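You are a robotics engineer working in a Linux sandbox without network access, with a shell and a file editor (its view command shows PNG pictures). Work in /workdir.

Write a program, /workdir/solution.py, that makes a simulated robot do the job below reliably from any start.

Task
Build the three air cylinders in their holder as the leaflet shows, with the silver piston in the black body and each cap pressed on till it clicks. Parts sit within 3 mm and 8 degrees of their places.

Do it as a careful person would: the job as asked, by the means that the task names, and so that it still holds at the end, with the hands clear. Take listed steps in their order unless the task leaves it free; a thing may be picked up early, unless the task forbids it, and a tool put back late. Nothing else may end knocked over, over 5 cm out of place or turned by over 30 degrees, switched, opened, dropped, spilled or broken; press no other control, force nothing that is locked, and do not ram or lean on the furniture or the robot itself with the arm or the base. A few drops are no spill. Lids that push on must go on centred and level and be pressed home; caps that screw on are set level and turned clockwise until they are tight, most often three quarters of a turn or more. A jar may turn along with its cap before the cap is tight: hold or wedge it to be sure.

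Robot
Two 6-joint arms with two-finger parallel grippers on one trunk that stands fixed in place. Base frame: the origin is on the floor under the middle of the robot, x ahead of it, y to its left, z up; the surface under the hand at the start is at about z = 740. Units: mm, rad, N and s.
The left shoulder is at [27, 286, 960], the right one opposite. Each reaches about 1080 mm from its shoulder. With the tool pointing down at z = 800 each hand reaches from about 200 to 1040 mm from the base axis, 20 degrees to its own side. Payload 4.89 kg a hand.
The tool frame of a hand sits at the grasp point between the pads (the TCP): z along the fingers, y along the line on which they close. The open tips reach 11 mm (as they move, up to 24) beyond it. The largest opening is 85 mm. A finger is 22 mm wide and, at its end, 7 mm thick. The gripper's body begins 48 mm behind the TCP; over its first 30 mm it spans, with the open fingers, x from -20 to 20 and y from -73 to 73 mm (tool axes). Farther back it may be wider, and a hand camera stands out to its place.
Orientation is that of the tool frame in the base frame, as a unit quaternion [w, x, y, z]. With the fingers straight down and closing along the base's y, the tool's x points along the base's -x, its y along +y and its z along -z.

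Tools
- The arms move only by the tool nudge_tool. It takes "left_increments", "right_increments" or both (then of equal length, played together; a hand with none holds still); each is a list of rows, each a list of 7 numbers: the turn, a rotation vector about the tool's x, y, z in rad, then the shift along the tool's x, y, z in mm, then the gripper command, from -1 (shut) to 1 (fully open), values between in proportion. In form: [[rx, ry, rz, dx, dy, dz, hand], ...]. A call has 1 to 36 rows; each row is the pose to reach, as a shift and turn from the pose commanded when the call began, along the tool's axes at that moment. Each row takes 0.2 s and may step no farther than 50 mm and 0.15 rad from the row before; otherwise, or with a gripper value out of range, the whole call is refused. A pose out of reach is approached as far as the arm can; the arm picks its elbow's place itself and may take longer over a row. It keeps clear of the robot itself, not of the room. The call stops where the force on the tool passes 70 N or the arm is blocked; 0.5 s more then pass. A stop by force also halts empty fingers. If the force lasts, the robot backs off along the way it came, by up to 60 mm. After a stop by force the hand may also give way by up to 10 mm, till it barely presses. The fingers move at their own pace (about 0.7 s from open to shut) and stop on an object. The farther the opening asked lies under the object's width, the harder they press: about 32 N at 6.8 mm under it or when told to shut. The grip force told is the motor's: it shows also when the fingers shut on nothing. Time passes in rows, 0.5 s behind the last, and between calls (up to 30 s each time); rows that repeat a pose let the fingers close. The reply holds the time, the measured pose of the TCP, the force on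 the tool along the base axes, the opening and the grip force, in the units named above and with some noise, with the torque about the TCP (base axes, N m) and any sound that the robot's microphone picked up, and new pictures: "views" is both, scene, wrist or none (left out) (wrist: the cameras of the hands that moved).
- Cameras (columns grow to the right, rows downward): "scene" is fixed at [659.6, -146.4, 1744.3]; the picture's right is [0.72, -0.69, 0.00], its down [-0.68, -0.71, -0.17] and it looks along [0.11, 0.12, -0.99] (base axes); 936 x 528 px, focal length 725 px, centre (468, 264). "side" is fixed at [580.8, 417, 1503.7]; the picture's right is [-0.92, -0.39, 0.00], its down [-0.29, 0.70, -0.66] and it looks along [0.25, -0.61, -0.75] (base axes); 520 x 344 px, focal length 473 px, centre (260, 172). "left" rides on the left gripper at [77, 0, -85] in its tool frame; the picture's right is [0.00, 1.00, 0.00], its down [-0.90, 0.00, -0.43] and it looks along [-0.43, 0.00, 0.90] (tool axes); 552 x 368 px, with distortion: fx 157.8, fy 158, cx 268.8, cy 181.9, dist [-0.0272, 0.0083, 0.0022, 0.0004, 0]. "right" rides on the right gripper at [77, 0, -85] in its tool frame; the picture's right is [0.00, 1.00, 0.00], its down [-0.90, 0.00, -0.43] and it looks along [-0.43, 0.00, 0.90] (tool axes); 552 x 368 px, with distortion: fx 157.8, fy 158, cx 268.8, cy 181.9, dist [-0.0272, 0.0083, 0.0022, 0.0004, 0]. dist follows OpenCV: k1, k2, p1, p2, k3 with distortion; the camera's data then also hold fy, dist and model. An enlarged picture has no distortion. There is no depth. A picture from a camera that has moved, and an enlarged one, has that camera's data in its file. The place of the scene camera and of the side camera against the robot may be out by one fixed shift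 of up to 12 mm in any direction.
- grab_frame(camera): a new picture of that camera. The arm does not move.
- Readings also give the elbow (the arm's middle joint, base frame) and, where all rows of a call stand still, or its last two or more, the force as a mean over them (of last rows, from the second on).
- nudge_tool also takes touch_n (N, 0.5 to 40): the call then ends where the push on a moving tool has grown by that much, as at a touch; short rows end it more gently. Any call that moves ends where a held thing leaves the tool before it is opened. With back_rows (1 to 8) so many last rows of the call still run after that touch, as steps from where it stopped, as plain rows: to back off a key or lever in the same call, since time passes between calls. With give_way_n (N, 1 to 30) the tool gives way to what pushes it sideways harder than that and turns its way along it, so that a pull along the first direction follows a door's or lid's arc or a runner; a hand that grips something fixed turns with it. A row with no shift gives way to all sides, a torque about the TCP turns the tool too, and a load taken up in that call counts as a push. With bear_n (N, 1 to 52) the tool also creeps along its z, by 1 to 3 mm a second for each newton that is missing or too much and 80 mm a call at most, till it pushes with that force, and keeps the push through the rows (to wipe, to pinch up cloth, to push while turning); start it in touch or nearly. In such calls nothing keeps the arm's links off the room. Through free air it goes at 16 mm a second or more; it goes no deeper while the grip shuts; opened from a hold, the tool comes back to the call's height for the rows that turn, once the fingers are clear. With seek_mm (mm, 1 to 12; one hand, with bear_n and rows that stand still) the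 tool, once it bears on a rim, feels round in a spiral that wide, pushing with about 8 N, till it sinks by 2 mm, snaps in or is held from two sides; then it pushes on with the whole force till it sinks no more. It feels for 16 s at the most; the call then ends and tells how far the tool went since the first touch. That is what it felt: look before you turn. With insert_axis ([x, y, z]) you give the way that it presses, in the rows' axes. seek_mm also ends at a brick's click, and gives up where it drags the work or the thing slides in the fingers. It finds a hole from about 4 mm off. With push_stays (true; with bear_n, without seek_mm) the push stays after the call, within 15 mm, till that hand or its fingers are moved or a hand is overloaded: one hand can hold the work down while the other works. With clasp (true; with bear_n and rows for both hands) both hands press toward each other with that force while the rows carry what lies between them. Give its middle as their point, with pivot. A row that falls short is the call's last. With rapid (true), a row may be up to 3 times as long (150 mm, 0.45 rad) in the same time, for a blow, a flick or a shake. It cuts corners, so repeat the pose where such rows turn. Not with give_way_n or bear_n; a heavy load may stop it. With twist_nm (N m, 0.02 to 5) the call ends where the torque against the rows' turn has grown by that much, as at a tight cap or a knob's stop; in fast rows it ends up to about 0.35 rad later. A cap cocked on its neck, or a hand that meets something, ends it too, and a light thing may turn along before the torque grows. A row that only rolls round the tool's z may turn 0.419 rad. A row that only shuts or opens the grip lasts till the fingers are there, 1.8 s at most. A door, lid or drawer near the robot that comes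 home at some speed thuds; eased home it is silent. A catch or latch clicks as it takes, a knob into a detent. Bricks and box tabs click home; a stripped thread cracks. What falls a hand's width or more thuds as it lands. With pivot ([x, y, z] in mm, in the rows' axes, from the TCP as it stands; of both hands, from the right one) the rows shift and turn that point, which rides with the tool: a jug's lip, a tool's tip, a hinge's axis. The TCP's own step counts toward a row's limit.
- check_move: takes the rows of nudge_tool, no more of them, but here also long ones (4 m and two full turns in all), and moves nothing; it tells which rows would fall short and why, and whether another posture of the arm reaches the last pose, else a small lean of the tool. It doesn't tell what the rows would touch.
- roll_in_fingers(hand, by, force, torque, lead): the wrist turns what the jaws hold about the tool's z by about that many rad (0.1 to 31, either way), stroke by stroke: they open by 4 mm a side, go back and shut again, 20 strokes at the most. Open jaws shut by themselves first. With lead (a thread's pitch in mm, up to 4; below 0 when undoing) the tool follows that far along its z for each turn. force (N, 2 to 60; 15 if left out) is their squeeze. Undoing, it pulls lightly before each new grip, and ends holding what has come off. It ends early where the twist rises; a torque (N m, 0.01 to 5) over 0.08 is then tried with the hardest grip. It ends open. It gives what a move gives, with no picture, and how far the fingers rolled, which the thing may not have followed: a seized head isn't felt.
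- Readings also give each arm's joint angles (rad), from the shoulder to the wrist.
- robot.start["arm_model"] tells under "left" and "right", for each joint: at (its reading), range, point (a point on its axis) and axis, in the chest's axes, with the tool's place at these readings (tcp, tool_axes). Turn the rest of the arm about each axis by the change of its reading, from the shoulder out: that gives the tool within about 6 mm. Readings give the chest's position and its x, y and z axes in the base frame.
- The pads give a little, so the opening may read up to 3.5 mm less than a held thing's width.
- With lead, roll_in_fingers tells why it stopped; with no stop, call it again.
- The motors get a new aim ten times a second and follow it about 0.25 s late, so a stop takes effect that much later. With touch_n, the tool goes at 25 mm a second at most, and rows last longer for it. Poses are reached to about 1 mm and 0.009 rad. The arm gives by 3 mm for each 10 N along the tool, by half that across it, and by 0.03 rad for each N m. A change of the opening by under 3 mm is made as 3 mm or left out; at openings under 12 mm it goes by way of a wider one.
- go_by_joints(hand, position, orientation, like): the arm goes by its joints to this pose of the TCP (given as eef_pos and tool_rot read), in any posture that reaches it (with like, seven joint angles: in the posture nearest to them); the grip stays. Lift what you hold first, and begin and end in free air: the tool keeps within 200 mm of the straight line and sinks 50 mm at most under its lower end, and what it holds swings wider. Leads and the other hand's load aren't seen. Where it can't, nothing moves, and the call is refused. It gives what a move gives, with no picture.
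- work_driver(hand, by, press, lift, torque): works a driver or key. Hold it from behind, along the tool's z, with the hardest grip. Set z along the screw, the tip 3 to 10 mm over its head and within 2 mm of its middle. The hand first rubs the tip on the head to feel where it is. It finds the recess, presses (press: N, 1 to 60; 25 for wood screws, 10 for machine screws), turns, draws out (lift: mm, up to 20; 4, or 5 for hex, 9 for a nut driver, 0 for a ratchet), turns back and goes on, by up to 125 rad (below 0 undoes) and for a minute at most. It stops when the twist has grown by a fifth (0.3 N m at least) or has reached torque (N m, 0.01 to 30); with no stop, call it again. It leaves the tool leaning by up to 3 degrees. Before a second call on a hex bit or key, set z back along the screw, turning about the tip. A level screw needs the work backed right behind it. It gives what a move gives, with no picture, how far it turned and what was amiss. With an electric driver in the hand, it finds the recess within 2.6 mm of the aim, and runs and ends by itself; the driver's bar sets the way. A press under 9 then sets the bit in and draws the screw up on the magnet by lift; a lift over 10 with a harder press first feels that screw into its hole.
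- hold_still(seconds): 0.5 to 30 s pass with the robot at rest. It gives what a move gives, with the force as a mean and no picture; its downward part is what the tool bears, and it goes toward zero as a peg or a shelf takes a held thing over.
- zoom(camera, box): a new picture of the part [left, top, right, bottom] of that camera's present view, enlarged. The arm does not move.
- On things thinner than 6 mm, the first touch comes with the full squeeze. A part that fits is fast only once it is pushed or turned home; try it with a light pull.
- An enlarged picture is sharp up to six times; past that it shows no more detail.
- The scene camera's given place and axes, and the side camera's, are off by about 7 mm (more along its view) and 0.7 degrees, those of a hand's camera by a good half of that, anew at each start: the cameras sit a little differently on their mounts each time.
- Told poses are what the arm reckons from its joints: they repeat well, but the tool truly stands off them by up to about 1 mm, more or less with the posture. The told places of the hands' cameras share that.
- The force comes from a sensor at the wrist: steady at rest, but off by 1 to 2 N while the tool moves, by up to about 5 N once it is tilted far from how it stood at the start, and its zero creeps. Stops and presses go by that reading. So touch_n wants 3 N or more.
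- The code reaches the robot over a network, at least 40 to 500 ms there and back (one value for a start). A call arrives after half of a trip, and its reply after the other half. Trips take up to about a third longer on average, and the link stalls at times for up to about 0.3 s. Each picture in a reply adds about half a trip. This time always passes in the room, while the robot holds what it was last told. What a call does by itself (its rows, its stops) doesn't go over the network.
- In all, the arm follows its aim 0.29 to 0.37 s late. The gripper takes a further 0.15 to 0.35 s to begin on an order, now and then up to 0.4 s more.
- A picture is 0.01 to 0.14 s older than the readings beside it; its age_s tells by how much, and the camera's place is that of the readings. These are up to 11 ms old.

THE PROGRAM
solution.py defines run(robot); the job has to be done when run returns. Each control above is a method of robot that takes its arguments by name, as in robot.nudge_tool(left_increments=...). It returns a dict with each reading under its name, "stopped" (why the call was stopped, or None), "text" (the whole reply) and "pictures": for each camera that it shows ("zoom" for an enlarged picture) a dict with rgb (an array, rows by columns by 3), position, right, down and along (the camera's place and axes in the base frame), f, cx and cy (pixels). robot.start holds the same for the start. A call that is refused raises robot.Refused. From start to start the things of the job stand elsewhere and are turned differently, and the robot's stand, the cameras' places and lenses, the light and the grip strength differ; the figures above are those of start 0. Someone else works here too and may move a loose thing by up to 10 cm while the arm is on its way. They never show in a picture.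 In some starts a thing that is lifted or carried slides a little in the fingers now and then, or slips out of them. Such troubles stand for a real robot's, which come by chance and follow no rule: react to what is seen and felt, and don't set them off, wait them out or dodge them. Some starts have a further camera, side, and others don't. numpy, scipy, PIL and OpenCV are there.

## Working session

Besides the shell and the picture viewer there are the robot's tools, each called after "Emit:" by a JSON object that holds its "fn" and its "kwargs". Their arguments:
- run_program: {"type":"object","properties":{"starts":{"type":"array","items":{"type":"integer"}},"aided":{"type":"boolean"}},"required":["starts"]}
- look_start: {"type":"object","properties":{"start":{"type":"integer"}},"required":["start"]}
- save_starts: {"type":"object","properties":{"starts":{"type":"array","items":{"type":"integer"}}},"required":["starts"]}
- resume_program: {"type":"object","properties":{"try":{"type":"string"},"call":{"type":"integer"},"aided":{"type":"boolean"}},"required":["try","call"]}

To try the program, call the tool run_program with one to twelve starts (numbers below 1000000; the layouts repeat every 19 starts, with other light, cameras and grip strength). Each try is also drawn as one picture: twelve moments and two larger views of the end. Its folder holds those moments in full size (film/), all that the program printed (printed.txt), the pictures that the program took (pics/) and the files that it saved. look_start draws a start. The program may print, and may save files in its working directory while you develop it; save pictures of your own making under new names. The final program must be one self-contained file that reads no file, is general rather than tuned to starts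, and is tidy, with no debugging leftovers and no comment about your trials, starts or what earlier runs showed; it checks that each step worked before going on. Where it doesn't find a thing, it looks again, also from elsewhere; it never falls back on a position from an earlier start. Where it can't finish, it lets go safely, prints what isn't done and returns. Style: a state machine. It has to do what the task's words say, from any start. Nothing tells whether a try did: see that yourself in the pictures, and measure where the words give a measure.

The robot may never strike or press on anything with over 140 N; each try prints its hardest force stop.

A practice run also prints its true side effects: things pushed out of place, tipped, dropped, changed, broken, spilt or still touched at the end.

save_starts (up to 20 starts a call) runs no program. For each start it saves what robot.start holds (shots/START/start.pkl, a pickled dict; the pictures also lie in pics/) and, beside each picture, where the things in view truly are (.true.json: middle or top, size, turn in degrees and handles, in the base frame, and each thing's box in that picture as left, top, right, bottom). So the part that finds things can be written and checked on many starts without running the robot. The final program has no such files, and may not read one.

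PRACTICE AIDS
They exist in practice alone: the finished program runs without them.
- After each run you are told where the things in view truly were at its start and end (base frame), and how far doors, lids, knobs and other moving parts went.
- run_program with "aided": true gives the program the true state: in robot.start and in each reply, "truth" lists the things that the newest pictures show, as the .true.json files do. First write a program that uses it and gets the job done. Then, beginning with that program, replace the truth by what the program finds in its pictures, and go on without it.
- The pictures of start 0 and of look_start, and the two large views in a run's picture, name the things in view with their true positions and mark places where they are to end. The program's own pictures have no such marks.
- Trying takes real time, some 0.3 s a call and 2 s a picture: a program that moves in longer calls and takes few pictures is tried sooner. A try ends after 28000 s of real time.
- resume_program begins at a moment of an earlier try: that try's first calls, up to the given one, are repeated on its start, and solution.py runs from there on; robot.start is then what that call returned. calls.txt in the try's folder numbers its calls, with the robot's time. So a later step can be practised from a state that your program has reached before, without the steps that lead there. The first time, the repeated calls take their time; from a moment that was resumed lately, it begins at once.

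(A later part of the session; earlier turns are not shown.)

```bash
cd /workdir && sed -n 420,704p src/a_vision.py
```

```text
    curvature = np.minimum(before - 2 * here + after, -1e-9)[best]
    offset = steps[1:-1][best[0]] + 0.25 * np.clip((before - after)[best] / curvature, -1, 1)
    return pixels + offset[:, None] * normals, (peaks * here)[best]


def softened(errors, tolerance):
    """Errors whose squares grow only in proportion beyond the tolerance."""
    return errors / (1 + (errors / tolerance) ** 2) ** 0.25


def refine(part, views, freedoms, others=()):
    """Fits the outline to the edges. Each row of freedoms is a likely shift and turn of the part."""
    def posed(amounts):
        motion = amounts @ freedoms
        return part.moved(motion[:3], turn(motion[3:]))

    amounts = np.zeros(len(freedoms))
    for span in (1.2, 0.7, 0.5):
        now, matches = posed(amounts), []
        for view in views:
            points, normals = now.outline(view, 0.6, others)
            if len(points) >= 12:
                edges, strength = nearest_edges(view, points, normals, span)
                weights = strength / (strength + 3 * view.grain) / math.sqrt(len(points) / 10) / part.kind.blur
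                matches.append((view, points - now.centre, normals, edges, weights))

        def misfit(change):
            motion, errors = change @ freedoms, [amounts + change]
            for view, spokes, normals, edges, weights in matches:
                pixels = view.project(spokes @ turn(motion[3:]).T + now.centre + motion[:3])
                gaps = ((pixels - edges) * normals).sum(1) / view.pixels_per_mm(now.centre)
                errors.append(softened(gaps, span / 3) * weights)
            return np.concatenate(errors)

        amounts = amounts + least_squares(misfit, 0 * amounts).x
    return scored(posed(amounts), views, others)


def scored(part, views, others=()):
    """A copy whose score is the share of its outline that runs on sharp edges."""
    shares = []
    for view in views:
        points, normals = part.outline(view, 0.8, others)
        if len(points) < 12:
            shares.append(0.0)
            continue
        scale = view.pixels_per_mm(part.centre)
        slack = 0.4 + 0.6 / scale
        edges, strength = nearest_edges(view, points, normals, slack)
        near = np.linalg.norm(edges - view.project(points), axis=1) < slack * scale
        shares.append(np.mean(near * np.clip((strength - 1.8 * view.grain) / 0.1, 0, 1)))
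    return replace(part, score=float(np.mean(shares)) * (1.2 if part.kind is SPRING else 1))


def shift_freedoms(level, upward):
    return np.diag([level, level, upward, 0, 0, 0])[:3]


def paint_share(part, view, ground):
    """How much of the part's area looks like its paint, next to a table of the colour ground; 0 to 1."""
    points = part.filling(view)
    if len(points) < 8:
        return 0.0
    red, green, blue = (view.colours(points) + 4).T / (ground[:, None] + 4)
    is_red, is_blue = (red > 1.7 * green) & (red > 0.5), (blue > 1.8 * red) & (blue > 0.7)
    plain = ~is_red & ~is_blue
    dark = plain & (np.maximum(green, blue) < 0.42)
    busy = sample(view.tensor(1), view.project(points))[:, 0] > 0.35 ** 2
    metal = plain.mean() * min(1, 2 * np.mean(~dark))
    return float({"red": is_red.mean(), "blue": is_blue.mean(), "black": dark.mean(),
                  "silver": metal * min(1, 2.5 * np.mean(busy | (red > 1.06 * green))),
                  "wire": metal * min(1, 1.3 * busy.mean())}[part.kind.paint])


def find_holder(view, middle, half_size, step, yaws):
    """The best row of three bright rings whose centre lies in this area, and its contrast."""
    plane = grid(*(m + spread(h + 110, step) for m, h in zip(middle, half_size)), [Holder.RIM_Z])[:, :, 0]
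    inside = (abs(plane[..., :2] - middle) <= half_size).all(-1)
    image = np.log(view.colours(plane)[..., 0] + 10)
    radii = np.linalg.norm(grid(spread(34, step), spread(34, step)), axis=-1)

    def band(inner, outer):
        kernel = ((radii >= inner) & (radii < outer)).astype(np.float32)
        return cv2.filter2D(image, -1, kernel / kernel.sum())

    rings = band(21.5, 26.5) - np.maximum(band(0, 18), band(29, 33))
    found = []
    for yaw in yaws:
        pitch = Holder.PITCH / step * np.array([-math.sin(yaw), math.cos(yaw)])
        row = (rings + ndimage.shift(rings, pitch, order=1) + ndimage.shift(rings, -pitch, order=1))[inside] / 3
        found.append((Holder(*plane[inside][row.argmax(), :2], yaw), float(row.max())))
    return max(found, key=lambda pair: pair[1])


def find_leaflet(view, holder):
    """The card behind the holder, by the step from table to paper along its lower edge and corners."""
    width = Leaflet.HALF_WIDTH
    border = [(0, y, 0) for y in spread(width - 10, 20)]
    border += [(0, side * width, z) for side in (1, -1) for z in range(15, 100, 10)]
    inward = np.array([UP if z == 0 else -np.sign(y) * LEFT for _, y, z in border])
    places = grid(holder.x + np.arange(40, 260, 3), holder.y + spread(200, 4), [TABLE_Z]).reshape(-1, 1, 3)
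    found = []
    for yaw in holder.yaw + spread(0.24, 0.02):
        axes = Leaflet(0, 0, yaw).axes
        paper, table = (np.log(view.colours(places + (border + side * 4 * inward) @ axes.T)[..., 0] + 10)
                        for side in (1, -1))
        contrast = np.clip(paper - table, -0.4, 0.4).mean(1)
        found.append((contrast.max(), Leaflet(*places[contrast.argmax(), 0, :2], yaw)))
    return max(found, key=lambda pair: pair[0])[1]


def table_hue(view, holder):
    """The table's hue in this camera, taken next to the holder."""
    points = grid(holder.x + spread(80, 4), holder.y + spread(180, 4), [TABLE_Z]).reshape(-1, 3)
    points = points[view.shows(points) & (holder.outside(points) > 8)]
    return np.median(hue_of(view.colours(points)), 0)


def edge_map(view, earlier=None):
    """A millimetre grid just above the table where the view covers it, and the edges seen on it.

    With an earlier view from the same place, only the edges that have appeared since then.
    """
    plane = grid(np.arange(*WORK_AREA[:, 0]), np.arange(*WORK_AREA[:, 1]), [TABLE_Z + 12])[:, :, 0]
    seen = view.shows(plane[::4, ::4]).repeat(4, 0).repeat(4, 1)[:len(plane), :plane.shape[1]]
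    crop = ndimage.find_objects(seen.astype(int))[0] if seen.any() else np.s_[:4, :4]
    image = opponent(view.colours(plane[crop]))
    tensor = edge_tensor(image, 1.5)
    if earlier is not None:
        change = edge_tensor(image - opponent(earlier.colours(plane[crop])), 1.5)
        tensor *= change[..., :1] > 0.5 * tensor[..., :1]
    return plane[crop], tensor * seen[crop][..., None]


def peaks(image, spacing, least):
    return (image == ndimage.maximum_filter(image, spacing)) & (image > least)


def round_spots(view):
    """Places where edges run round a small or a large circle, with that circle's radius."""
    plane, tensor = edge_map(view)
    flow = tensor[..., 1:] / (tensor[..., :1] + 4 * FAINT_EDGE ** 2)
    down, right = np.mgrid[-25:26, -25:26]
    spots = []
    for inner, outer in ((4, 10), (18, 22)):
        band = (np.hypot(down, right) >= inner) & (np.hypot(down, right) <= outer)
        kernel = band * np.exp(2j * np.arctan2(down, right)) / band.sum()
        roundness = cv2.filter2D(flow[..., 0], -1, kernel.real) + cv2.filter2D(flow[..., 1], -1, kernel.imag)
        spots += [(point, outer) for point in plane[peaks(roundness, 17, 0.12)]]
    return spots


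def busy_spots(view, known, earlier=None):
    """The middles of the patches of edges that the known parts do not explain."""
    plane, tensor = edge_map(view, earlier)
    busy = tensor[..., 0] / (tensor[..., 0] + 0.3 ** 2)
    unexplained = busy > 0.15
    for part, shift in itertools.product(known, circle(4) * 4):
        unexplained[unexplained] = ~part.moved(shift).hides(plane[unexplained], view.position)
    busy *= unexplained
    labels, count = ndimage.label(cv2.GaussianBlur(busy, (0, 0), 4) > 0.25)
    patches = (labels == label for label in range(1, count + 1))
    return [np.average(plane[patch], 0, busy[patch]) for patch in patches if busy[patch].sum() > 200]


def attitudes(kind):
    """Directions of a part's axis; closest together where it lies flat."""
    rings = (0, 1), (0.35, 7), (0.75, 12), (1.2, 16), (kind.lying_tilt, 32), (2.1, 14), (2.65, 8), (math.pi, 1)
    return np.vstack([circle(count) * math.sin(tilt) + UP * math.cos(tilt) for tilt, count in rings])


def settle(part, views, others):
    """From a rough pose to the fitted one, free in place and tilt."""
    across = part.frame(views[0].position)[:2]
    for step, swing in ((1.5, 0.13), (0.7, 0.05)):
        shifts = grid(spread(2 * step, step), spread(2 * step, step), spread(3 * step, 1.5 * step)).reshape(-1, 3)
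        part = max((search(part.moved(0, turn(tilt @ across)), views, shifts, step / 2, others,
                           handicap=0.1 * np.linalg.norm(tilt) + 0.004 * abs(shifts[:, 2]))
                    for tilt in grid(spread(swing, swing), spread(swing, swing)).reshape(-1, 2)),
                   key=lambda guess: guess.score)
    return refine(part, views, np.vstack([shift_freedoms(2, 2), np.c_[0 * across, 0.05 * across]]), others)


def evidence(part, views, others, chance):
    """Grows with the length of outline that a reading explains better than chance would."""
    return (part.score - chance) * math.sqrt(sum(len(part.outline(view, 1, others)[0]) for view in views))


def fit_solid(kind, places, views, others, painted):
    """A body, piston or cap that rests near one of the places, in whatever attitude fits best."""
    def merit(fit):
        return evidence(fit, views, others, 0.25) * (1.15 if fit.stands else 1)

    guesses = [search_level(Part(kind, place, axis).resting_at(place), views, 18, 2, others)
               for axis, place in itertools.product(attitudes(kind), places)]
    guesses.sort(key=lambda guess: -evidence(guess, views, others, 0.1))
    best = max((painted(settle(guess, views, others)) for guess in guesses[:6]), key=merit)
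    return max(best, painted(settle(best.flipped(), views, others)), key=merit)


def fit_spring(places, views, others, painted):
    """A spring that stands or lies near one of the places. Lying, it shows as stripes across its axis."""
    fits = []
    for place in places:
        standing = search_level(Part(SPRING, place), views, 18, 2, others)
        lying = max((search_level(Part(COILS, place, axis).resting_at(place), views, 18, 2, others)
                     for axis in circle(32)[:16]), key=lambda guess: guess.score)
        lying = max((search_level(lying.moved(0, turn(UP * swing)), views, 2, 0.5, others)
                     for swing in spread(0.15, 0.05)), key=lambda guess: guess.score)
        for guess in search_level(standing, views, 2, 0.5, others), replace(lying, kind=SPRING):
            fits.append(painted(refine(guess, views, shift_freedoms(2, 0.5), others)))
    return max(fits, key=lambda fit: fit.score + 0.1 * fit.tilt)


def best_readings(parts):
    """Of readings that overlap, the one that explains the most."""
    kept = []
    for part in sorted(parts, key=lambda p: -p.score * math.sqrt(p.kind.radius) * (p.score > 0.4) - p.score):
        if not any(part.overlaps(other) for other in kept):
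            kept.append(part)
    return kept


@dataclass
class Table:
    """The table as one camera sees it, with the things that stay on it."""
    hue: np.ndarray
    holder: Holder
    leaflet: Leaflet

    def colour(self, view, spot, radius):
        """The colour of the bare table round the spot; None if the spot is not on the table."""
        around = at_height(spot, TABLE_Z) + circle(48) * radius
        around = around[view.shows(around, [self.leaflet]) & (self.holder.outside(around) > 0)]
        colours = view.colours(around)
        bare = has_hue(colours, self.hue)
        if len(around) < 8 or bare.mean() < 0.4 or self.leaflet.hides(spot, view.position):
            return None
        return np.median(colours[bare], 0)

    def standing_parts(self, view, kinds):
        """Upright parts of these kinds on the table, each with a score; overlapping readings are still included."""
        found = []
        for spot, size in round_spots(view):
            ground = self.colour(view, spot, size + 14)
            if ground is None or self.holder.outside(spot) < 0:
                continue
            for kind in kinds:
                if (kind.radius > 15) != (size > 15):
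                    continue
                part = search_level(Part(kind, at_height(spot, TABLE_Z)), [view], 12, 2)
                whole = view.shows(part.foot + circle(8) * kind.radius).mean() > 0.7
                if whole and self.holder.outside(part.foot) > kind.radius - 10 and part.score > 0.15:
                    if paint_share(part, view, ground) > 0.3:
                        part = refine(search_level(part, [view], 1.5, 0.5), [view], shift_freedoms(2, 0.5))
                        found.append(replace(part, score=part.score * paint_share(part, view, ground)))
        return [part for part in found if part.score > 0.3]

    def strays(self, view, known, earlier=None):
        """Things on the table that are none of the known ones."""
        return [Part(STRAY, at_height(spot, TABLE_Z)) for spot in busy_spots(view, known, earlier)
                if self.colour(view, spot, 60) is not None]

    def part_at(self, kind, spot, views, others, beneath=()):
        """The best reading of a part of this kind near the spot: on the table, the holder or a thing beneath."""
        grounds = [(view, self.colour(view, spot, 60)) for view in views]
        grounds = [(view, ground) for view, ground in grounds if ground is not None]
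        if not grounds:
            return Part(kind, spot)

        def painted(fit):
            return replace(fit, score=fit.score * max(paint_share(fit, *pair) for pair in grounds))

        floors = [TABLE_Z, *(thing.highest for thing in beneath)]
        if self.holder.outside(spot) < kind.radius + 10:
            floors += [Holder.FLOOR_Z, Holder.RIM_Z]
        places = [at_height(spot, z) for z in floors]
        if kind is SPRING:
            best = fit_spring(places, views, others, painted)
        else:
            best = fit_solid(kind, places, views, others, painted)
        if best.tilt < 0.2 and best.lowest < TABLE_Z + 3:
            best = search_level(Part(kind, at_height(best.centre, TABLE_Z)), views, 2, 0.5, others)
            return painted(refine(best, views, shift_freedoms(2, 1), others))
        return best
```

```bash
cd /workdir && cat src/b_arm.py
```

```text
def refine_camera(views, holder):
    """One correction for all these hand views of the rings, and the holder as that hand sees it."""
    def ring_feet(values):
        return np.array([ring.foot for ring in Holder(*values[6:]).rings()])

    def solve(values, matches, tolerance):
        def misfit(values):
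            feet, errors = ring_feet(values), [values[:3] / 40, values[3:6] / 0.08]
            for view in views:
                view.correct(values[:6])
            for view, seat, points, normals, pixels, weights in matches:
                errors.append(((view.project(feet[seat] + points) - pixels) * normals).sum(1) * weights)
            return np.concatenate(errors)

        values = least_squares(misfit, values, loss="soft_l1", f_scale=tolerance, x_scale="jac").x
        misfit(values)
        return values

    matches, middles = [], np.tile(UP * (Holder.RIM_Z - Holder.FLOOR_Z), (2, 1))
    for view in views:
        rough, _ = find_holder(view, holder.centre[:2], (30, 30), 1, holder.yaw + spread(0.04, 0.02))
        for seat, ring in enumerate(rough.rings()):
            ring = search_level(ring, [view], 6, 1)
            if ring.score > 0.25:
                matches.append((view, seat, middles, np.eye(2), view.project(ring.foot + middles), 1.0))
    values = solve(np.r_[np.zeros(6), holder.x, holder.y, holder.yaw], matches, 1.0)
    for span in (1.5, 0.9, 0.6, 0.5):
        matches = []
        for view, (seat, ring) in itertools.product(views, enumerate(Holder(*values[6:]).rings())):
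            points, normals = ring.outline(view, 1.5)
            if len(points) >= 12:
                edges, strength = nearest_edges(view, points, normals, span)
                matches.append((view, seat, points - ring.foot, normals, edges, strength / (strength + 0.2)))
        values = solve(values, matches, span / 2)
    return values[:6], Holder(*values[6:])


def fit_held(expected, view, side, others=()):
    """The part in the fingers, which may have slid along the pads or turned about the line between them."""
    forward = np.cross(side, UP)

    def fitted(part, level, upward, tilt):
        freedoms = [[*forward * level, 0, 0, 0], [*UP * upward, 0, 0, 0], [*side * 0.3, 0, 0, 0],
                    [0, 0, 0, *side * tilt]]
        return refine(part, [view], np.array(freedoms), others)

    steps = grid(spread(6, 1), spread(12, 1)).reshape(-1, 2)
    guesses = [search(expected.moved(0, turn(side * tilt)), [view], steps @ [forward, UP], 0.5, others,
                      handicap=0.2 * abs(tilt) + abs(steps) @ [0.025, 0.008]) for tilt in spread(0.56, 0.07)]
    steady = fitted(expected, 0.3, 0.4, 0.003)
    slid = fitted(max(guesses, key=lambda guess: guess.score), 1.0, 2.0, 0.06)
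    return slid if slid.score > steady.score + 0.1 else steady


# ---------------------------------------------------------------------------------------- arms

LEAN_RANGE = (-1.15, 0.9)


class Setback(Exception):
    """Something did not go as planned; the job has to take stock again."""


@dataclass(frozen=True, eq=False)
class Pose:
    position: np.ndarray
    yaw: float = 0.0
    lean: float = 0.0

    @property
    def axes(self):
        return tool_axes(self.yaw, self.lean)

    def shifted(self, shift):
        return replace(self, position=self.position + shift)

    def raised_to(self, z):
        return self.shifted(UP * max(0.0, z - self.position[2]))

    def resembles(self, other):
        return np.linalg.norm(self.position - other.position) + 50 * np.linalg.norm(self.axes - other.axes) < 20

    def steps_to(self, other, step):
        """Poses on the way to the other one, each within one row of the last."""
        count = max(1, math.ceil(np.linalg.norm(other.position - self.position) / step),
                    math.ceil(math.hypot(other.yaw - self.yaw, other.lean - self.lean) / 0.135))
        return [Pose(self.position + share * (other.position - self.position),
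                     self.yaw + share * (other.yaw - self.yaw), self.lean + share * (other.lean - self.lean))
                for share in np.arange(1, count + 1) / count]


def in_tool_frame(part, hand):
    return replace(part, foot=(part.foot - hand.position) @ hand.axes, axis=part.axis @ hand.axes)


def in_base_frame(part, hand):
    return replace(part, foot=hand.axes @ part.foot + hand.position, axis=hand.axes @ part.axis)


def righting_lean(held, tilt=0.0):
    """The lean of the hand at which the held part tips forward by tilt."""
    return wrapped(math.atan2(-held.axis[0], -held.axis[2]) - tilt)


def resting_leans(held):
    """The leans at which the held part can be put down, each with a cost: upright, lying, or just as it is."""
    if held.width_along(LEFT) != held.kind.grip_width:
        return [(45.0, 0.0)]
    options = [(40.0 * abs(way), righting_lean(held, way * held.kind.lying_tilt)) for way in (0, 1, -1)]
    return [(cost, lean) for cost, lean in options if LEAN_RANGE[0] < lean < LEAN_RANGE[1]] + [(200.0, 0.0)]


def setting_pose(held, point, yaw, lean=None):
    """The pose that rests the held part on the point; upright unless a lean is given."""
    pose = Pose(np.zeros(3), yaw, righting_lean(held) if lean is None else lean)
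    part = in_base_frame(held, pose)
    return pose.shifted(point - (part.foot if lean is None else at_height(part.centre, part.lowest)))


@functools.cache
def hand_shape(gap):
    camera, wrist = [(55, -25, -125), (102, 25, -75)], [(-42, -42, -290), (42, 42, -100)]
    return np.vstack([grid(*(np.linspace(low, high, math.ceil(abs(high - low) / 12) + 1)
                             for low, high in box.T)).reshape(-1, 3)
                      for box in np.concatenate([finger_boxes(gap), [camera, wrist]])])


def hand_points(pose, gap):
    """Points in the fingers, the housing, the camera and the wrist."""
    return hand_shape(gap) @ pose.axes.T + pose.position


class Arm:
    FULL_STRETCH = 806.0
    HAND_LENGTH, WRIST_LENGTH, SIDE_STEP = 242.0, 100.0, 134.0
    FULL_GAP = 85.0
    MAX_TWIST = 2.5
    ROWS_PER_CALL = 21

    def __init__(self, robot, side):
        self.robot, self.side, self.sign = robot, side, 1 if side == "left" else -1
        start = robot.start
        self.shoulder = np.add(start["chest position"], start["arm_model"][side]["point"][0])
        self.home = Pose(self.shoulder + [340, -90 * self.sign, 20])
        self.read(start)
        self.aim, self.aim_axes = Pose(self.position), self.axes
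        self.opening, self.heard_click = self.FULL_GAP, False
        self.lens = start["pictures"][side]
        mounted = View(self.lens)
        self.camera_offset = (mounted.position - self.position) @ self.axes
        self.camera_axes = self.axes.T @ mounted.axes
        self.correction, self.table = np.zeros(6), None

    def read(self, reply):
        w, *xyz = reply[f"{self.side}_tool_rot"]
        self.position = np.array(reply[f"{self.side}_eef_pos"], float)
        self.axes = Rotation.from_quat([*xyz, w]).as_matrix()
        self.gap = reply[f"{self.side}_finger_gap"]

    def listen(self, reply):
        heard = " ".join(line for line in reply["text"].splitlines() if line.startswith("heard"))
        self.heard_click |= "snap" in heard or "click" in heard

    def bearing(self, point):
        return math.atan2(point[1] - self.shoulder[1], point[0] - self.shoulder[0])

    def reaches(self, pose):
        fingers = pose.axes[:, 2]
        wrist = pose.position - self.HAND_LENGTH * fingers - self.shoulder
        offset = -self.SIDE_STEP * self.sign
        heading = math.atan2(wrist[1], wrist[0]) - math.asin(offset / math.hypot(*wrist[:2]))
        normal = np.array([-math.sin(heading), math.cos(heading), 0])
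        stretch = wrist - offset * normal - self.WRIST_LENGTH * unit(np.cross(fingers, normal))
        return np.linalg.norm(stretch) <= self.FULL_STRETCH

    def play(self, poses, **options):
        """Runs the poses as rows. True if a touch, where one was asked for, ended them."""
        for first in range(0, len(poses), self.ROWS_PER_CALL):
            chunk = poses[first:first + self.ROWS_PER_CALL]
            rows = [[*Rotation.from_matrix(self.aim_axes.T @ pose.axes).as_rotvec().tolist(),
                     *((pose.position - self.aim.position) @ self.aim_axes).tolist(),
                     2 * self.opening / self.FULL_GAP - 1] for pose in chunk]
            reply = self.robot.nudge_tool(**{f"{self.side}_increments": rows}, **options)
            self.read(reply)
            self.follow_aim(chunk, bool(reply["stopped"]))
            self.listen(reply)
            if reply["stopped"]:
                if not options:
                    raise Setback(reply["stopped"])
                return True
        return False

    def follow_aim(self, poses, stopped):
        """Rows count from the commanded pose, which is not told but lies close to the measured one."""
        aim = poses[-1]
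        if stopped:
            aim = min([self.aim, *poses], key=lambda pose: np.linalg.norm(pose.position - self.position)
                      + 100 * np.linalg.norm(pose.axes - self.axes))
        self.aim = replace(aim, position=self.position + np.clip(aim.position - self.position, -0.6, 0.6))
        twist = Rotation.from_matrix(self.axes.T @ aim.axes).as_rotvec()
        self.aim_axes = self.axes @ turn(np.clip(twist, -0.007, 0.007))

    def move(self, *goals, step=45, **options):
        """Goes through the goals and comes to rest."""
        poses = [pose for last, goal in zip((self.aim, *goals), goals) for pose in last.steps_to(goal, step)]
        return self.play(poses + [goals[-1]], **options)

    def set_fingers(self, opening):
        self.opening = opening
        self.play([self.aim])

    def press_down(self, force, **options):
        self.play([self.aim] * 8, bear_n=force, insert_axis=(-UP @ self.aim_axes).tolist(), **options)

    def look(self, point, half_height):
        """An enlarged picture of what lies within half_height mm of the point."""
        local = ((point - self.position) @ self.axes - self.camera_offset) @ self.camera_axes
        middle = local[:2] / local[2] * self.lens["f"] + [self.lens["cx"], self.lens["cy"]]
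        size = np.array(self.lens["rgb"].shape[1::-1])
        half = size / 2 * np.clip(self.lens["f"] * half_height / local[2] / (size[1] / 2), 1 / 6, 0.8)
        middle = np.clip(middle, half, size - half)
        reply = self.robot.zoom(camera=self.side, box=[int(v) for v in (*(middle - half), *(middle + half))])
        self.listen(reply)
        return View(reply["pictures"]["zoom"], self.correction, (self.position, self.axes, self.gap))
```

```bash
cd /workdir && sed -n 1,340p src/c_job.py
```

```text
# ------------------------------------------------------------------------------------- the job

STEPS = [(seat, kind) for layer in (BODIES, (BLACK_PISTON, SILVER_PISTON, BLACK_PISTON), [SPRING] * 3, [CAP] * 3)
         for seat, kind in enumerate(layer)]
SEAT_NAMES = ("left", "middle", "right")
LOOKOUTS = [np.array([x, y, TABLE_Z]) for x in (670, 790, 910, 1030) for y in range(300, -620, -220)]
TRAVEL_Z = 808.0        # for the hand and what it carries; the rods end at 794
FINGER_PLAY = 12.0
SQUEEZE = 8.0
SURE = 0.65             # the score of a reading that is seldom wrong
WRIST_RANGE = 390.0     # to either side of the holder; farther out the forearm may meet a wall
MAX_SETBACKS = 12


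class State(Enum):
    FIND_HOLDER = auto()
    CALIBRATE = auto()
    SURVEY = auto()
    SEARCH = auto()
    CHOOSE = auto()
    LOCATE = auto()
    PICK = auto()
    SET_DOWN = auto()
    ALIGN = auto()
    INSERT = auto()
    PRESS = auto()
    VERIFY = auto()
    RECOVER = auto()
    SKIP = auto()
    FINISH = auto()
    DONE = auto()


@dataclass(eq=False)
class Grasp:
    arm: Arm
    part: Part
    yaw: float
    lean: float
    cost: float = 0.0
    depth: float = None     # set for a fallen part: how far the fingers reach below its axis

    @property
    def width(self):
        return self.part.width_along(tool_axes(self.yaw)[:, 1])

    @property
    def is_lengthwise(self):
        return self.width != self.part.kind.grip_width

    @property
    def pose(self):
        part, kind, axes, tip = self.part, self.part.kind, tool_axes(self.yaw, self.lean), tip_reach(self.width)
        if self.depth is None:
            height = kind.grip_height + 6 * math.cos(self.lean) + 11 * math.sin(self.lean)
            return Pose(part.foot + UP * height - axes[:, 2] * (tip - 6), self.yaw, self.lean)
        hold = part.centre if self.is_lengthwise else part.foot + part.axis * kind.turning_grip
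        corner = at_height(hold, max(hold[2] - self.depth, part.lowest + 1.5, TABLE_Z + 1.5))
        return Pose(corner - axes @ [11 * np.clip(self.lean / 0.3, -1, 1), 0, tip], self.yaw, self.lean)

    def held(self, hand):
        """The part in the tool frame, once the fingers have centred and squared it."""
        part = in_tool_frame(self.part, hand)
        axis = unit(part.axis * ([0, 1, 0] if self.is_lengthwise else [1, 0, 1]))
        return Part(part.kind, part.centre * [1, 0, 1] - axis * part.kind.height / 2, axis)


def cheapest(options, extra_cost):
    """The option whose cost is least once the extra cost, which is slow to work out, is added."""
    best, least = None, math.inf
    for cost, option in sorted(options, key=lambda pair: pair[0]):
        if cost >= least:
            break
        cost += extra_cost(option)
        if cost < least:
            best, least = option, cost
    return best, least


class Job:
    def __init__(self, robot):
        self.robot = robot
        self.arms = [Arm(robot, "left"), Arm(robot, "right")]
        self.steps, self.undone = list(STEPS), []
        self.stacks = [[], [], []]      # seated parts, placed from the floor of their ring
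        self.loose, self.strays, self.bare_spots = [], [], np.zeros((0, 3))
        self.holder = self.leaflet = self.scene_holder = self.scene_shift = self.first_overview = None
        self.grasp = self.views = self.held = self.goal = None
        self.tried_poses = []
        self.setbacks = self.misses = 0
        self.doubt_map()

    def run(self):
        state = State.FIND_HOLDER
        while state is not State.DONE:
            try:
                state = getattr(self, state.name.lower())()
            except (Setback, self.robot.Refused) as setback:
                print(f"Setback in {state.name.lower()}: {setback}")
                self.setbacks += 1
                if state is State.FINISH:
                    state = State.DONE
                elif self.setbacks > MAX_SETBACKS + 3:
                    state = State.FINISH
                else:
                    state = State.RECOVER
        for seat, kind in self.undone + self.steps:
            print(f"Not done: {kind.name} of the {SEAT_NAMES[seat]} cylinder.")
        if not self.undone + self.steps:
            print("All three cylinders are built, and each cap clicked.")

    @property
    def seat(self):
        return self.steps[0][0]

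    @property
    def kind(self):
        return self.steps[0][1]

    @property
    def loose_kinds(self):
        return list(dict.fromkeys(kind for _, kind in self.steps + self.undone))

    def next_step(self):
        self.steps.pop(0)
        self.setbacks, self.goal, self.tried_poses = 0, None, []
        self.doubt_map()
        return State.CHOOSE

    # Getting about

    def stack(self, seat, ring):
        return [part.moved(ring.foot) for part in self.stacks[seat]]

    def seated(self):
        return [part for seat, ring in enumerate(self.holder.rings()) for part in self.stack(seat, ring)]

    def fixtures(self):
        return [*self.holder.rings(), *self.seated()]

    def overhang(self, pose):
        """How far the wrist stands to the left of its range; below zero, to the right."""
        aside = (pose.position - Arm.HAND_LENGTH * pose.axes[:, 2])[1] - self.holder.y
        return aside - np.clip(aside, -WRIST_RANGE, WRIST_RANGE)

    def crowding(self, arm, pose, gap, part):
        """What it costs to have the hand there, working on this part; infinite where it cannot be."""
        if not (arm.reaches(pose) and arm.reaches(pose.shifted(UP * (TRAVEL_Z - TABLE_Z)))):
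            return math.inf
        points = hand_points(pose, gap)
        if abs(points[:, 1] - self.holder.y).max() > max(400, abs(pose.position[1] - self.holder.y) + 130):
            return math.inf
        low = points[points[:, 2] < max(TRAVEL_Z, points[:, 2].min() + 10)]
        things = [self.holder, *self.seated(), *(thing for thing in self.loose + self.strays if thing is not part)]
        room = min(self.leaflet.distance(points).min() - 6, low[:, 2].min() - TABLE_Z + 4,
                   *(thing.distance(low).min() for thing in things))
        return 1.5 * max(0.0, 5 - room) + 10 * max(0.0, 1 - room) + 2 * abs(self.overhang(pose))

    def lifted(self, pose):
        """The pose, raised till the hand and its load pass over everything on the table."""
        lowest = hand_points(pose, self.arm.opening)[:, 2].min()
        if self.held is not None:
            lowest = min(lowest, in_base_frame(self.held, pose).lowest)
        return pose.shifted(UP * max(0.0, TRAVEL_Z - lowest))

    def drawn_back(self, pose):
        """The pose, drawn in till it is within range and reach and clear of the leaflet."""
        if self.holder is None:
            return pose
        pose = pose.shifted(-LEFT * self.overhang(pose))
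        points = hand_points(pose, self.arm.opening)
        for shift in np.arange(0, -400, -4)[:, None] * unit((pose.position - self.arm.shoulder) * [1, 1, 0]):
            if self.arm.reaches(pose.shifted(shift)) and self.leaflet.distance(points + shift).min() > 12:
                return pose.shifted(shift)
        raise Setback("there is no free way for the hand")

    def travel(self, goal):
        """Up, across in front of the leaflet, and down to the goal."""
        step = 45 if self.held is None else 30
        start, end = self.lifted(self.arm.aim), self.lifted(goal)
        crossing = [self.drawn_back(self.lifted(pose)) for pose in start.steps_to(end, 0.9 * step)[:-1]]
        self.arm.move(start, *crossing, end, goal, step=step)

    def park(self):
        if np.linalg.norm(self.arm.position - self.arm.home.position) > 5:
            self.travel(self.arm.home)

    def use(self, arm):
        if arm is not self.arm:
            self.park()
            self.arm = arm

    def look_from(self, pose, point, half_height):
        self.travel(self.drawn_back(self.lifted(pose)))
        return self.arm.look(point, half_height)

    def view_from_above(self, point, half_height):
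        """Aims the nearer hand's camera at a place on the table from high up."""
        self.use(min(self.arms, key=lambda arm: abs(arm.shoulder[1] - point[1])))
        position = np.array([min(point[0] + 30, 900), point[1], TABLE_Z + 180])
        self.arm.opening = Arm.FULL_GAP
        return self.look_from(Pose(position, 0.0, np.interp(point[0], [800, 1050], [0, 0.5])), point, half_height)

    # Taking stock

    def overviews(self):
        yield View(self.robot.grab_frame(camera="scene")["pictures"]["scene"])
        for y in (-120, 120):
            self.use(self.arms[y < 0])
            yield self.look_from(Pose(np.array([700, y, TABLE_Z + 240]), 0.0, 0.3), np.array([850, y, TABLE_Z]), 300)

    def find_holder(self):
        for arm in self.arms:
            self.use(arm)
            self.park()
        for view in self.overviews():
            holder, contrast = find_holder(view, WORK_AREA.mean(0), np.ptp(WORK_AREA, axis=0) / 2 - 70, 2,
                                           spread(0.5, 0.035))
            if contrast > 0.5:
                self.holder = self.scene_holder = holder
                self.leaflet = find_leaflet(view, holder)
                return State.CALIBRATE
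        print("The holder was not found.")
        return State.FINISH

    def move_holder(self, holder):
        """Takes a better reading of the holder; the leaflet, first seen with it, moves along."""
        self.leaflet = replace(self.leaflet, x=self.leaflet.x + holder.x - self.holder.x,
                               y=self.leaflet.y + holder.y - self.holder.y)
        self.holder = holder

    def calibrate(self):
        def look(twist, height, aside, half_height):
            centre = at_height(self.holder.centre, Holder.RIM_Z)
            yaw = arm.bearing(centre) + twist
            return self.look_from(Pose(centre + turn(UP * yaw) @ [45, aside, height], yaw), centre, half_height)

        for arm in self.arms:
            self.use(arm)
            arm.opening = Arm.FULL_GAP
            views = [look(-0.1, 150, 0, 105)]
            yaws = self.holder.yaw + spread(0.06, 0.02)
            self.move_holder(find_holder(views[0], self.holder.centre[:2], (45, 45), 1, yaws)[0])
            views += [look(twist, 78, aside, 85) for twist, aside in ((-1.1, 0), (-0.3, 55), (0.2, -55), (1.1, 0))]
            arm.correction, holder = refine_camera(views, self.holder)
            if np.median([scored(ring, [view]).score for ring in holder.rings() for view in views]) < 0.5:
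                raise Setback("the hand camera's pictures of the rings do not agree")
            self.move_holder(holder)
            arm.table = Table(np.median([table_hue(view, holder) for view in views], 0), holder, self.leaflet)
        self.scene_shift = self.holder.centre - self.scene_holder.centre
        return State.SURVEY

    def scene_view(self, picture):
        view = View(picture)
        view.correct(np.r_[self.scene_shift @ view.told_axes, 0, 0, 0])
        return view

    def doubt_map(self, lost_at=None):
        """Allows a new survey and a new search, which begins where a part was lost."""
        middle = at_height(WORK_AREA.mean(0) if lost_at is None else lost_at, TABLE_Z)
        self.lookouts = sorted([middle, *LOOKOUTS], key=lambda point: np.linalg.norm(point - middle))
        self.surveyed, self.refuted = False, []

    def explained(self):
        """What needs no closer look: the filled rings and the parts that have been seen well."""
        filled = [Part(STACK, ring.foot) for ring, stack in zip(self.holder.rings(), self.stacks) if stack]
        return filled + [part for part in self.loose if part.score > SURE]

    def survey(self):
        """Maps the upright parts from overlapping enlargements of the scene picture, and what else is new."""
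        self.park()
        overview = self.scene_view(self.robot.grab_frame(camera="scene")["pictures"]["scene"])
        self.first_overview = self.first_overview or overview
        table = Table(table_hue(overview, self.holder), self.holder, self.leaflet)
        spots = grid(np.arange(*WORK_AREA[:, 0], 15), np.arange(*WORK_AREA[:, 1], 15), [TABLE_Z])[:, :, 0]
        bare = overview.shows(spots, [self.leaflet]) & has_hue(overview.colours(spots), table.hue)
        self.bare_spots = spots[ndimage.binary_erosion(bare, np.ones((5, 5)))]
        pixels, size = overview.project(spots[bare]), np.array(overview.rgb.shape[1::-1])
        tile, overlap = size // 3, 55 * overview.pixels_per_mm(self.holder.centre)
        counts = np.ceil((size - overlap) / (tile - overlap)).astype(int)
        found = []
        for corner in grid(*(np.linspace(0, end, n) for end, n in zip(size - tile, counts))).reshape(-1, 2):
            inside = (pixels > corner + overlap / 2) & (pixels < corner + tile - overlap / 2)
            if inside.all(1).sum() >= 12:
                reply = self.robot.zoom(camera="scene", box=[int(v) for v in (*corner, *(corner + tile))])
                found += table.standing_parts(self.scene_view(reply["pictures"]["zoom"]), self.loose_kinds)
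        self.loose, self.surveyed = best_readings(found), True
        self.strays = table.strays(overview, self.explained(), self.first_overview)
        return State.CHOOSE

    def update_map(self, views):
        """Replaces the upright parts in the middle of these hand views by what the views show."""
        found = [part for view in views for part in self.arm.table.standing_parts(view, self.loose_kinds)]
        fallen = [part for part in self.loose if not part.stands]
        unseen = [part for part in self.loose if part.stands
                  and not any(view.shows(part.centre + circle(12) * 30).mean() > 0.8 for view in views)
                  and not any(new.overlaps(part) for new in found)]
        self.loose = best_readings(fallen + unseen + found)
        self.strays = [stray for stray in self.strays
                       if not any(new.score > 0.8 and new.distance(stray.centre) < 2 for new in found)]

    def forget(self, part):
        """Takes whatever was mapped in the part's place off the map."""
        self.loose = [other for other in self.loose if not other.overlaps(part)]
        self.strays = [stray for stray in self.strays if part.distance(stray.centre) > 10]

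    def part_at(self, spot, views):
        """The best reading of a loose part of the needed kind near the spot."""
        beneath = [other for other in self.loose if other.kind is not self.kind and other.score > 0.45
                   and other.distance(at_height(spot, other.centre[2])) < 0]
        part = self.arm.table.part_at(self.kind, spot, views, self.fixtures(), beneath)
        least = 0.52 if self.kind is SPRING and self.holder.outside(part.centre) > 0 else 0.6
        if part.score < least or any(part.overlaps(old) for old in self.seated()):
            part.score = 0.0
        return part

    def search(self):
        """Looks at the next patch of the table with a hand camera, also for parts that have fallen over."""
        view = self.view_from_above(self.lookouts.pop(0), 95)
        self.update_map([view])
        found = [self.part_at(stray.centre, [view]) for stray in self.arm.table.strays(view, self.explained())
                 if self.holder.outside(stray.foot) > 0]
        self.loose = best_readings(self.loose + [part for part in found if part.score])
        return State.CHOOSE

    # Picking

    def unrefuted(self, parts):
        return [part for part in parts if all(np.linalg.norm(part.centre - spot) > 10 for spot in self.refuted)]

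    def candidates(self):
        return self.unrefuted(part for part in self.loose if part.kind is self.kind and part.score > 0.45)

    def upright_grasps(self, part):
        """Grasps with which the same arm can also bring the part over its seat."""
        over_seat = Part(part.kind, at_height(self.holder.ring(self.seat).foot, TRAVEL_Z))
        for arm, lean in itertools.product(self.arms, np.arange(0, 0.62, 0.05)):
```

```bash
cd /workdir && sed -n 340,668p src/c_job.py
```

```text
        for arm, lean in itertools.product(self.arms, np.arange(0, 0.62, 0.05)):
            if arm.reaches(Grasp(arm, over_seat, arm.bearing(over_seat.foot), lean).pose):
                for twist in spread(1.56, 0.13):
                    yield Grasp(arm, part, arm.bearing(part.foot) + twist, lean, 60 * lean + 2 * abs(twist))

    def turning_grasps(self, part):
        """Grasps across or along a fallen part. Those from which it can be stood up at once come cheaper."""
        yaws = math.atan2(part.axis[1], part.axis[0]) + np.array([0, 1, 0.5, -0.5]) * math.pi
        if math.sin(part.tilt) < 0.12:
            yaws = spread(3, 0.3)
        ends = (part, part.flipped()) if part.kind is SPRING else (part,)
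        for arm, end, yaw, lean, depth in itertools.product(self.arms, ends, yaws, np.arange(-10, 7) / 10, (8, 5, 2)):
            twist = wrapped(yaw - arm.bearing(part.foot))
            if abs(twist) > Arm.MAX_TWIST:
                continue
            grasp = Grasp(arm, end, arm.bearing(part.foot) + twist, lean, depth=depth)
            held = grasp.held(grasp.pose)
            costs = [cost + 8 * last_lean ** 2 for cost, last_lean in resting_leans(held)
                     if hand_points(setting_pose(held, np.zeros(3), 0.0, last_lean), grasp.width)[:, 2].min() > -0.5]
            if costs:
                yield replace(grasp, cost=min(costs) + 8 * lean ** 2 + 2 * abs(twist) + 8 - depth)

    def plan_grasp(self, part, cost_of_other_arm=2.0):
        """The arm, lean and turn that leave the most room for the fingers and have not been tried in vain."""
        def trouble(grasp):
            pose = grasp.pose
            return (self.crowding(grasp.arm, pose, grasp.width + FINGER_PLAY, part)
                    + 30 * sum(pose.resembles(tried) for tried in self.tried_poses))

        grasps = self.upright_grasps(part) if part.stands else self.turning_grasps(part)
        grasp, cost = cheapest([(grasp.cost + (0 if grasp.arm is self.arm else cost_of_other_arm), grasp)
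                                for grasp in grasps], trouble)
        return grasp and replace(grasp, cost=cost)

    def plan_clearing(self, part):
        """Grasps on the upright neighbours that may hem the part in."""
        neighbours = [other for other in self.loose if other is not part and other.stands and other.score > SURE
                      and other.distance(part.spine).min() < part.kind.grip_width / 2 + 18]
        grasps = filter(None, (self.plan_grasp(other, math.inf) for other in neighbours))
        return [replace(grasp, cost=grasp.cost + 50) for grasp in grasps]

    def choose(self):
        """Makes sure that all parts of the needed kind are accounted for, then takes the handiest."""
        if not self.steps:
            return State.FINISH
        grasps = list(filter(None, map(self.plan_grasp, self.candidates())))
        needed = sum(kind is self.kind for _, kind in self.steps)
        if len(grasps) < needed and not self.surveyed:
            return State.SURVEY
        if sum(grasp.part.score > SURE for grasp in grasps) < needed:
            strays = sorted(self.unrefuted(self.strays), key=lambda stray: -self.holder.outside(stray.foot))
            self.grasp = next(filter(None, map(self.plan_grasp, strays)), None)
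            if self.grasp is not None:
                return State.LOCATE
        if len(grasps) < needed and self.lookouts:
            return State.SEARCH
        if not grasps:
            self.setbacks += 4
            raise Setback(f"no {self.kind.name} is within sight and reach")
        self.grasp = min(grasps, key=lambda grasp: (grasp.part.stands,
                                                    grasp.cost + 60 * max(0.0, 0.7 - grasp.part.score)))
        return State.LOCATE

    def locate(self):
        """Looks at the chosen part and its neighbours from either side, and plans the grasp anew."""
        arm, expected = self.grasp.arm, self.grasp.part
        self.use(arm)
        arm.opening = self.kind.grip_width + FINGER_PLAY
        middle = expected.centre.copy()
        middle[1] = self.holder.y + np.clip(middle[1] - self.holder.y, 50 - WRIST_RANGE, WRIST_RANGE - 50)
        yaw, lean = arm.bearing(middle), np.interp(middle[0], [880, 1050], [0, 0.5])
        poses = [Pose(middle + turn(UP * yaw) @ [10, aside, 85], yaw, lean) for aside in (50, -50)]
        poses.sort(key=lambda pose: np.linalg.norm(pose.position - arm.position))
        self.views = [self.look_from(pose, expected.centre, 60) for pose in poses]
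        self.update_map(self.views)
        near = [part for part in self.candidates() if expected.distance(part.centre) < 15]
        if expected.kind is STRAY or not expected.stands:
            near = []
        part = self.part_at(max(near, key=lambda part: part.score, default=expected).centre, self.views)
        rivals = [other for other in self.loose if other.overlaps(part) and other.kind is not part.kind]
        if part.score <= max([0.0] + [other.score - 0.1 for other in rivals]):
            self.refuted.append(expected.centre)
            return State.CHOOSE
        if expected.distance(part.centre) > 5:
            self.refuted.append(expected.centre)
        self.forget(part)
        self.loose.append(part)
        self.grasp = self.plan_grasp(part, 15)
        if self.grasp is None:
            raise Setback(f"the {self.kind.name} is out of reach")
        self.grasp = min([self.grasp, *self.plan_clearing(part)], key=lambda grasp: grasp.cost)
        return State.PICK if self.grasp.arm is arm else State.LOCATE

    def last_look(self):
        """The part once more, from just above it."""
        arm, planned, others = self.arm, self.grasp.part, self.fixtures()
        fingertips = hand_points(self.grasp.pose, arm.opening)[:, 2].min()
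        self.travel(self.grasp.pose.shifted(UP * (planned.highest + 10 - fingertips)))
        view = arm.look(planned.centre, 30)
        part = refine(search_level(planned, [view], 2.5, 0.5, others), [view], shift_freedoms(1, 0.5), others)
        if part.score < 0.55 * planned.score:
            raise Setback(f"the {planned.kind.name} is no longer where it was")
        return refine(part, [*self.views, view], shift_freedoms(3, 0.5), others)

    def pick(self):
        """Lowers the open fingers gently round the part and closes them."""
        arm, planned = self.arm, self.grasp.part
        arm.opening = self.grasp.width + FINGER_PLAY
        grasp = replace(self.grasp, part=self.last_look())
        pose = grasp.pose
        self.tried_poses.append(pose)
        if arm.move(pose.raised_to(arm.aim.position[2]), pose, step=5, touch_n=4):
            if arm.position[2] > pose.position[2] + 2:
                raise Setback(f"the fingers met something on their way to the {planned.kind.name}")
        arm.set_fingers(grasp.width - SQUEEZE)
        self.held, self.misses, arm.heard_click = grasp.held(arm), 0, False
        self.forget(planned)
        self.check_grip()
        return State.ALIGN if planned.stands and planned.kind is self.kind else State.SET_DOWN

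    def is_holding(self):
        return self.held is not None and -3.8 < self.arm.gap - self.held.width_along(LEFT) < 2.5

    def check_grip(self):
        if not self.is_holding():
            raise Setback(f"the {self.held.kind.name} is not in the fingers")

    def let_go(self):
        self.arm.set_fingers(self.held.width_along(LEFT) + FINGER_PLAY)
        self.held = None
        self.arm.move(self.lifted(self.arm.aim).shifted(UP * 12), step=15)

    # Standing a part on the table

    def free_spots(self):
        """Clear places on the table in front of the holder, each with a cost."""
        spots = self.holder.centre + grid(np.arange(-170, -70, 30), spread(270, 30), [0]).reshape(-1, 3)
        spots[:, 2] = TABLE_Z
        room = np.min([thing.distance(spots + 5 * UP) for thing in (self.holder, *self.loose, *self.strays)], 0)
        bare = [np.any(np.linalg.norm(self.bare_spots - spot, axis=1) < 15) for spot in spots]
        costs = np.maximum(0, 70 - room) + 20 * np.logical_not(bare) + 0.01 * abs(spots[:, 1] - self.arm.position[1])
        return sorted(zip(costs, spots), key=lambda pair: pair[0])[:20]

    def plan_setting(self):
        """Where to stand the held part; failing that, where to lay it so that it can be stood up next."""
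        arm, held = self.arm, self.held

        def crowding(pose):
            part = in_base_frame(held, pose)
            cost = self.crowding(arm, pose, held.width_along(LEFT) + FINGER_PLAY, None)
            if part.tilt > 0.1 and cost < math.inf:
                twist = wrapped(math.atan2(part.axis[1], part.axis[0]) - arm.bearing(part.foot))
                raising = Grasp(arm, part, arm.bearing(part.foot) + twist, -0.9, depth=8)
                cost += min(100, self.crowding(arm, raising.pose, raising.width + FINGER_PLAY, None))
                cost += 100 * (abs(twist) > 2)
            return cost

        options = [(cost + penalty + 2 * abs(twist), setting_pose(held, spot, arm.bearing(spot) + twist, lean))
                   for (penalty, lean), (cost, spot), twist
                   in itertools.product(resting_leans(held), self.free_spots(), spread(2.4, 0.4))]
        return cheapest(options, crowding)[0]

    def put_down(self):
        pose = self.plan_setting()
        if pose is None:
            raise Setback(f"there is no way to put the {self.held.kind.name} down")
        self.travel(pose.shifted(UP * 12))
        self.arm.move(pose.shifted(UP * -6), step=1.5, touch_n=4)
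        self.check_grip()
        self.loose.append(replace(in_base_frame(self.held, pose), score=0.7))
        self.let_go()

    def set_down(self):
        """Stands up or clears away a part. It counts as a setback, so that it cannot go on for ever."""
        self.put_down()
        self.setbacks += 1
        return State.SKIP if self.setbacks > MAX_SETBACKS else State.CHOOSE

    # Placing

    def measure_seat(self, view, others):
        """The ring and the parts in it, which stand anywhere within their play."""
        ring = self.arm.table.holder.ring(self.seat)
        parts = self.stack(self.seat, ring)
        found = refine(search_level(ring, [view], 2, 0.5, [*others, *parts]), [view], shift_freedoms(2, 0.5),
                       [*others, *parts])
        parts = self.stack(self.seat, found)
        for index, part in enumerate(parts[:2]):
            part = self.measure_seated(part, view, [*others, found, *parts[:index], *parts[index + 1:]])
            if part.score > 0.6:
                parts[index] = part.moved(UP * (parts[index].foot[2] - part.foot[2]))
        return found, parts

    @staticmethod
    def measure_seated(part, view, others):
        starts = part, search_level(part, [view], 2.5, 0.5, others)
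        fits = [refine(start, [view], shift_freedoms(0.6, 0.1), others) for start in starts]
        return fits[fits[1].score > fits[0].score + 0.08]

    def align(self):
        """Carries the part over its seat and measures both in one picture."""
        arm, ring = self.arm, self.arm.table.holder.ring(self.seat)
        pose = setting_pose(self.held, at_height(ring.foot, TRAVEL_Z), arm.bearing(ring.foot))
        if not arm.reaches(pose):
            raise Setback(f"the {self.kind.name} has turned too far in the fingers")
        self.goal = at_height(ring.foot, 0.0)
        self.travel(pose)
        self.check_grip()
        view = arm.look(at_height(ring.foot, TRAVEL_Z - 12), 38)
        part = fit_held(in_base_frame(self.held, arm), view, arm.axes[:, 1])
        ring, parts = self.measure_seat(view, [part])
        if min(part.score, ring.score) < 0.35:
            raise Setback(f"the {self.kind.name} or its seat cannot be made out")
        self.held = in_tool_frame(part, arm)
        mate = [ring, *parts[:2]][-1]
        self.goal = at_height(mate.foot, ring.foot[2] - Holder.FLOOR_Z)
        return State.INSERT

    def is_in(self):
        self.check_grip()
        return in_base_frame(self.held, self.arm).foot[2] - self.goal[2] < self.kind.release_z + 3

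    def insert(self):
        """Lowers the part till it bears. After a miss it is measured again, and then felt in."""
        arm, kind = self.arm, self.kind

        def pose_at(z):
            return setting_pose(self.held, self.goal + UP * z, arm.aim.yaw)

        for _ in range(3):
            arm.move(pose_at(kind.entry_z + 8), step=15, touch_n=5)
            if abs(in_base_frame(self.held, arm).foot - self.goal)[:2].max() < 0.6:
                break
        self.check_grip()
        if not arm.move(pose_at(kind.entry_z - 4), step=1.2, touch_n=6):
            arm.move(pose_at(kind.release_z - 2), step=2, touch_n=6)
        if not self.is_in() and self.misses:
            arm.press_down(8, seek_mm=3)
        if not self.is_in():
            self.misses += 1
            if self.misses >= 3:
                raise Setback(f"the {kind.name} does not go in")
            return State.ALIGN
        if kind is CAP:
            return State.PRESS
        self.let_go()
        return State.VERIFY

    def press(self):
        """Presses the cap home in the grip, or else with the fingertips on either side of the rod."""
        arm = self.arm
        if self.held is not None:
            if not arm.heard_click:
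                arm.press_down(28)
            self.let_go()
        for force in (35, 48):
            if not arm.heard_click:
                top = Pose(self.goal + UP * (CAP.home_z + CAP.height + tip_reach(16)), arm.bearing(self.goal))
                arm.opening = 16
                self.travel(top.shifted(UP * 12))
                arm.move(top.shifted(UP * -2), step=2, touch_n=5)
                arm.press_down(force)
                arm.opening = CAP.grip_width + FINGER_PLAY
                arm.move(self.lifted(arm.aim).shifted(UP * 12), step=15)
        return State.VERIFY

    def stack_with_new_part(self):
        """Looks for the part in its seat, from where the hand is and then from either side; None if it is not."""
        arm, kind = self.arm, self.kind
        for twist in (None, 0.7, -0.7):
            if twist is not None:
                self.travel(self.drawn_back(Pose(self.goal + UP * 842, arm.bearing(self.goal) + twist)))
            view = arm.look(self.goal + UP * 775, 35)
            new = Part(kind, self.goal + UP * kind.home_z)
            ring, parts = self.measure_seat(view, [new])
            new = self.measure_seated(new.moved(UP * (ring.foot[2] - Holder.FLOOR_Z - self.goal[2])), view,
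                                      [ring, *parts])
            if new.score > (0.85 if kind is SPRING else 0.65) and np.linalg.norm((new.foot - ring.foot)[:2]) < 3:
                return [part.moved(-ring.foot) for part in (*parts, new)]
        return None

    def verify(self):
        """Checks that the part is home, and notes where the parts stand within their play."""
        stack = self.stack_with_new_part()
        if stack is None:
            self.goal = None
            raise Setback(f"the {self.kind.name} is not seen in its place")
        self.stacks[self.seat] = stack
        return State.SKIP if self.kind is CAP and not self.arm.heard_click else self.next_step()

    # When things go wrong

    def empty_hand(self):
        """Puts a held part on the table and draws the hand up."""
        if self.is_holding():
            self.put_down()
        elif self.held is not None:
            self.let_go()
        self.arm.move(self.lifted(self.arm.aim), step=20)

    def recover(self):
        """Frees the hand, sees whether the part came to its seat after all, and has the table mapped anew."""
        lost_at = self.arm.position
        self.empty_hand()
        if self.scene_shift is None:
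            return State.FIND_HOLDER
        if self.setbacks > MAX_SETBACKS:
            return State.SKIP
        self.doubt_map(lost_at)
        if self.goal is not None and np.linalg.norm((lost_at - self.goal)[:2]) < 30 and self.stack_with_new_part():
            return State.PRESS if self.kind is CAP else State.VERIFY
        self.goal = None
        return State.SURVEY

    def skip(self):
        """Gives up the rest of this cylinder and goes on with the others."""
        abandoned = [step for step in self.steps if step[0] == self.seat]
        self.undone += abandoned
        self.steps = [step for step in self.steps if step not in abandoned[1:]]
        return self.next_step()

    def finish(self):
        self.empty_hand()
        self.park()
        return State.DONE


def run(robot):
    Job(robot).run()
```

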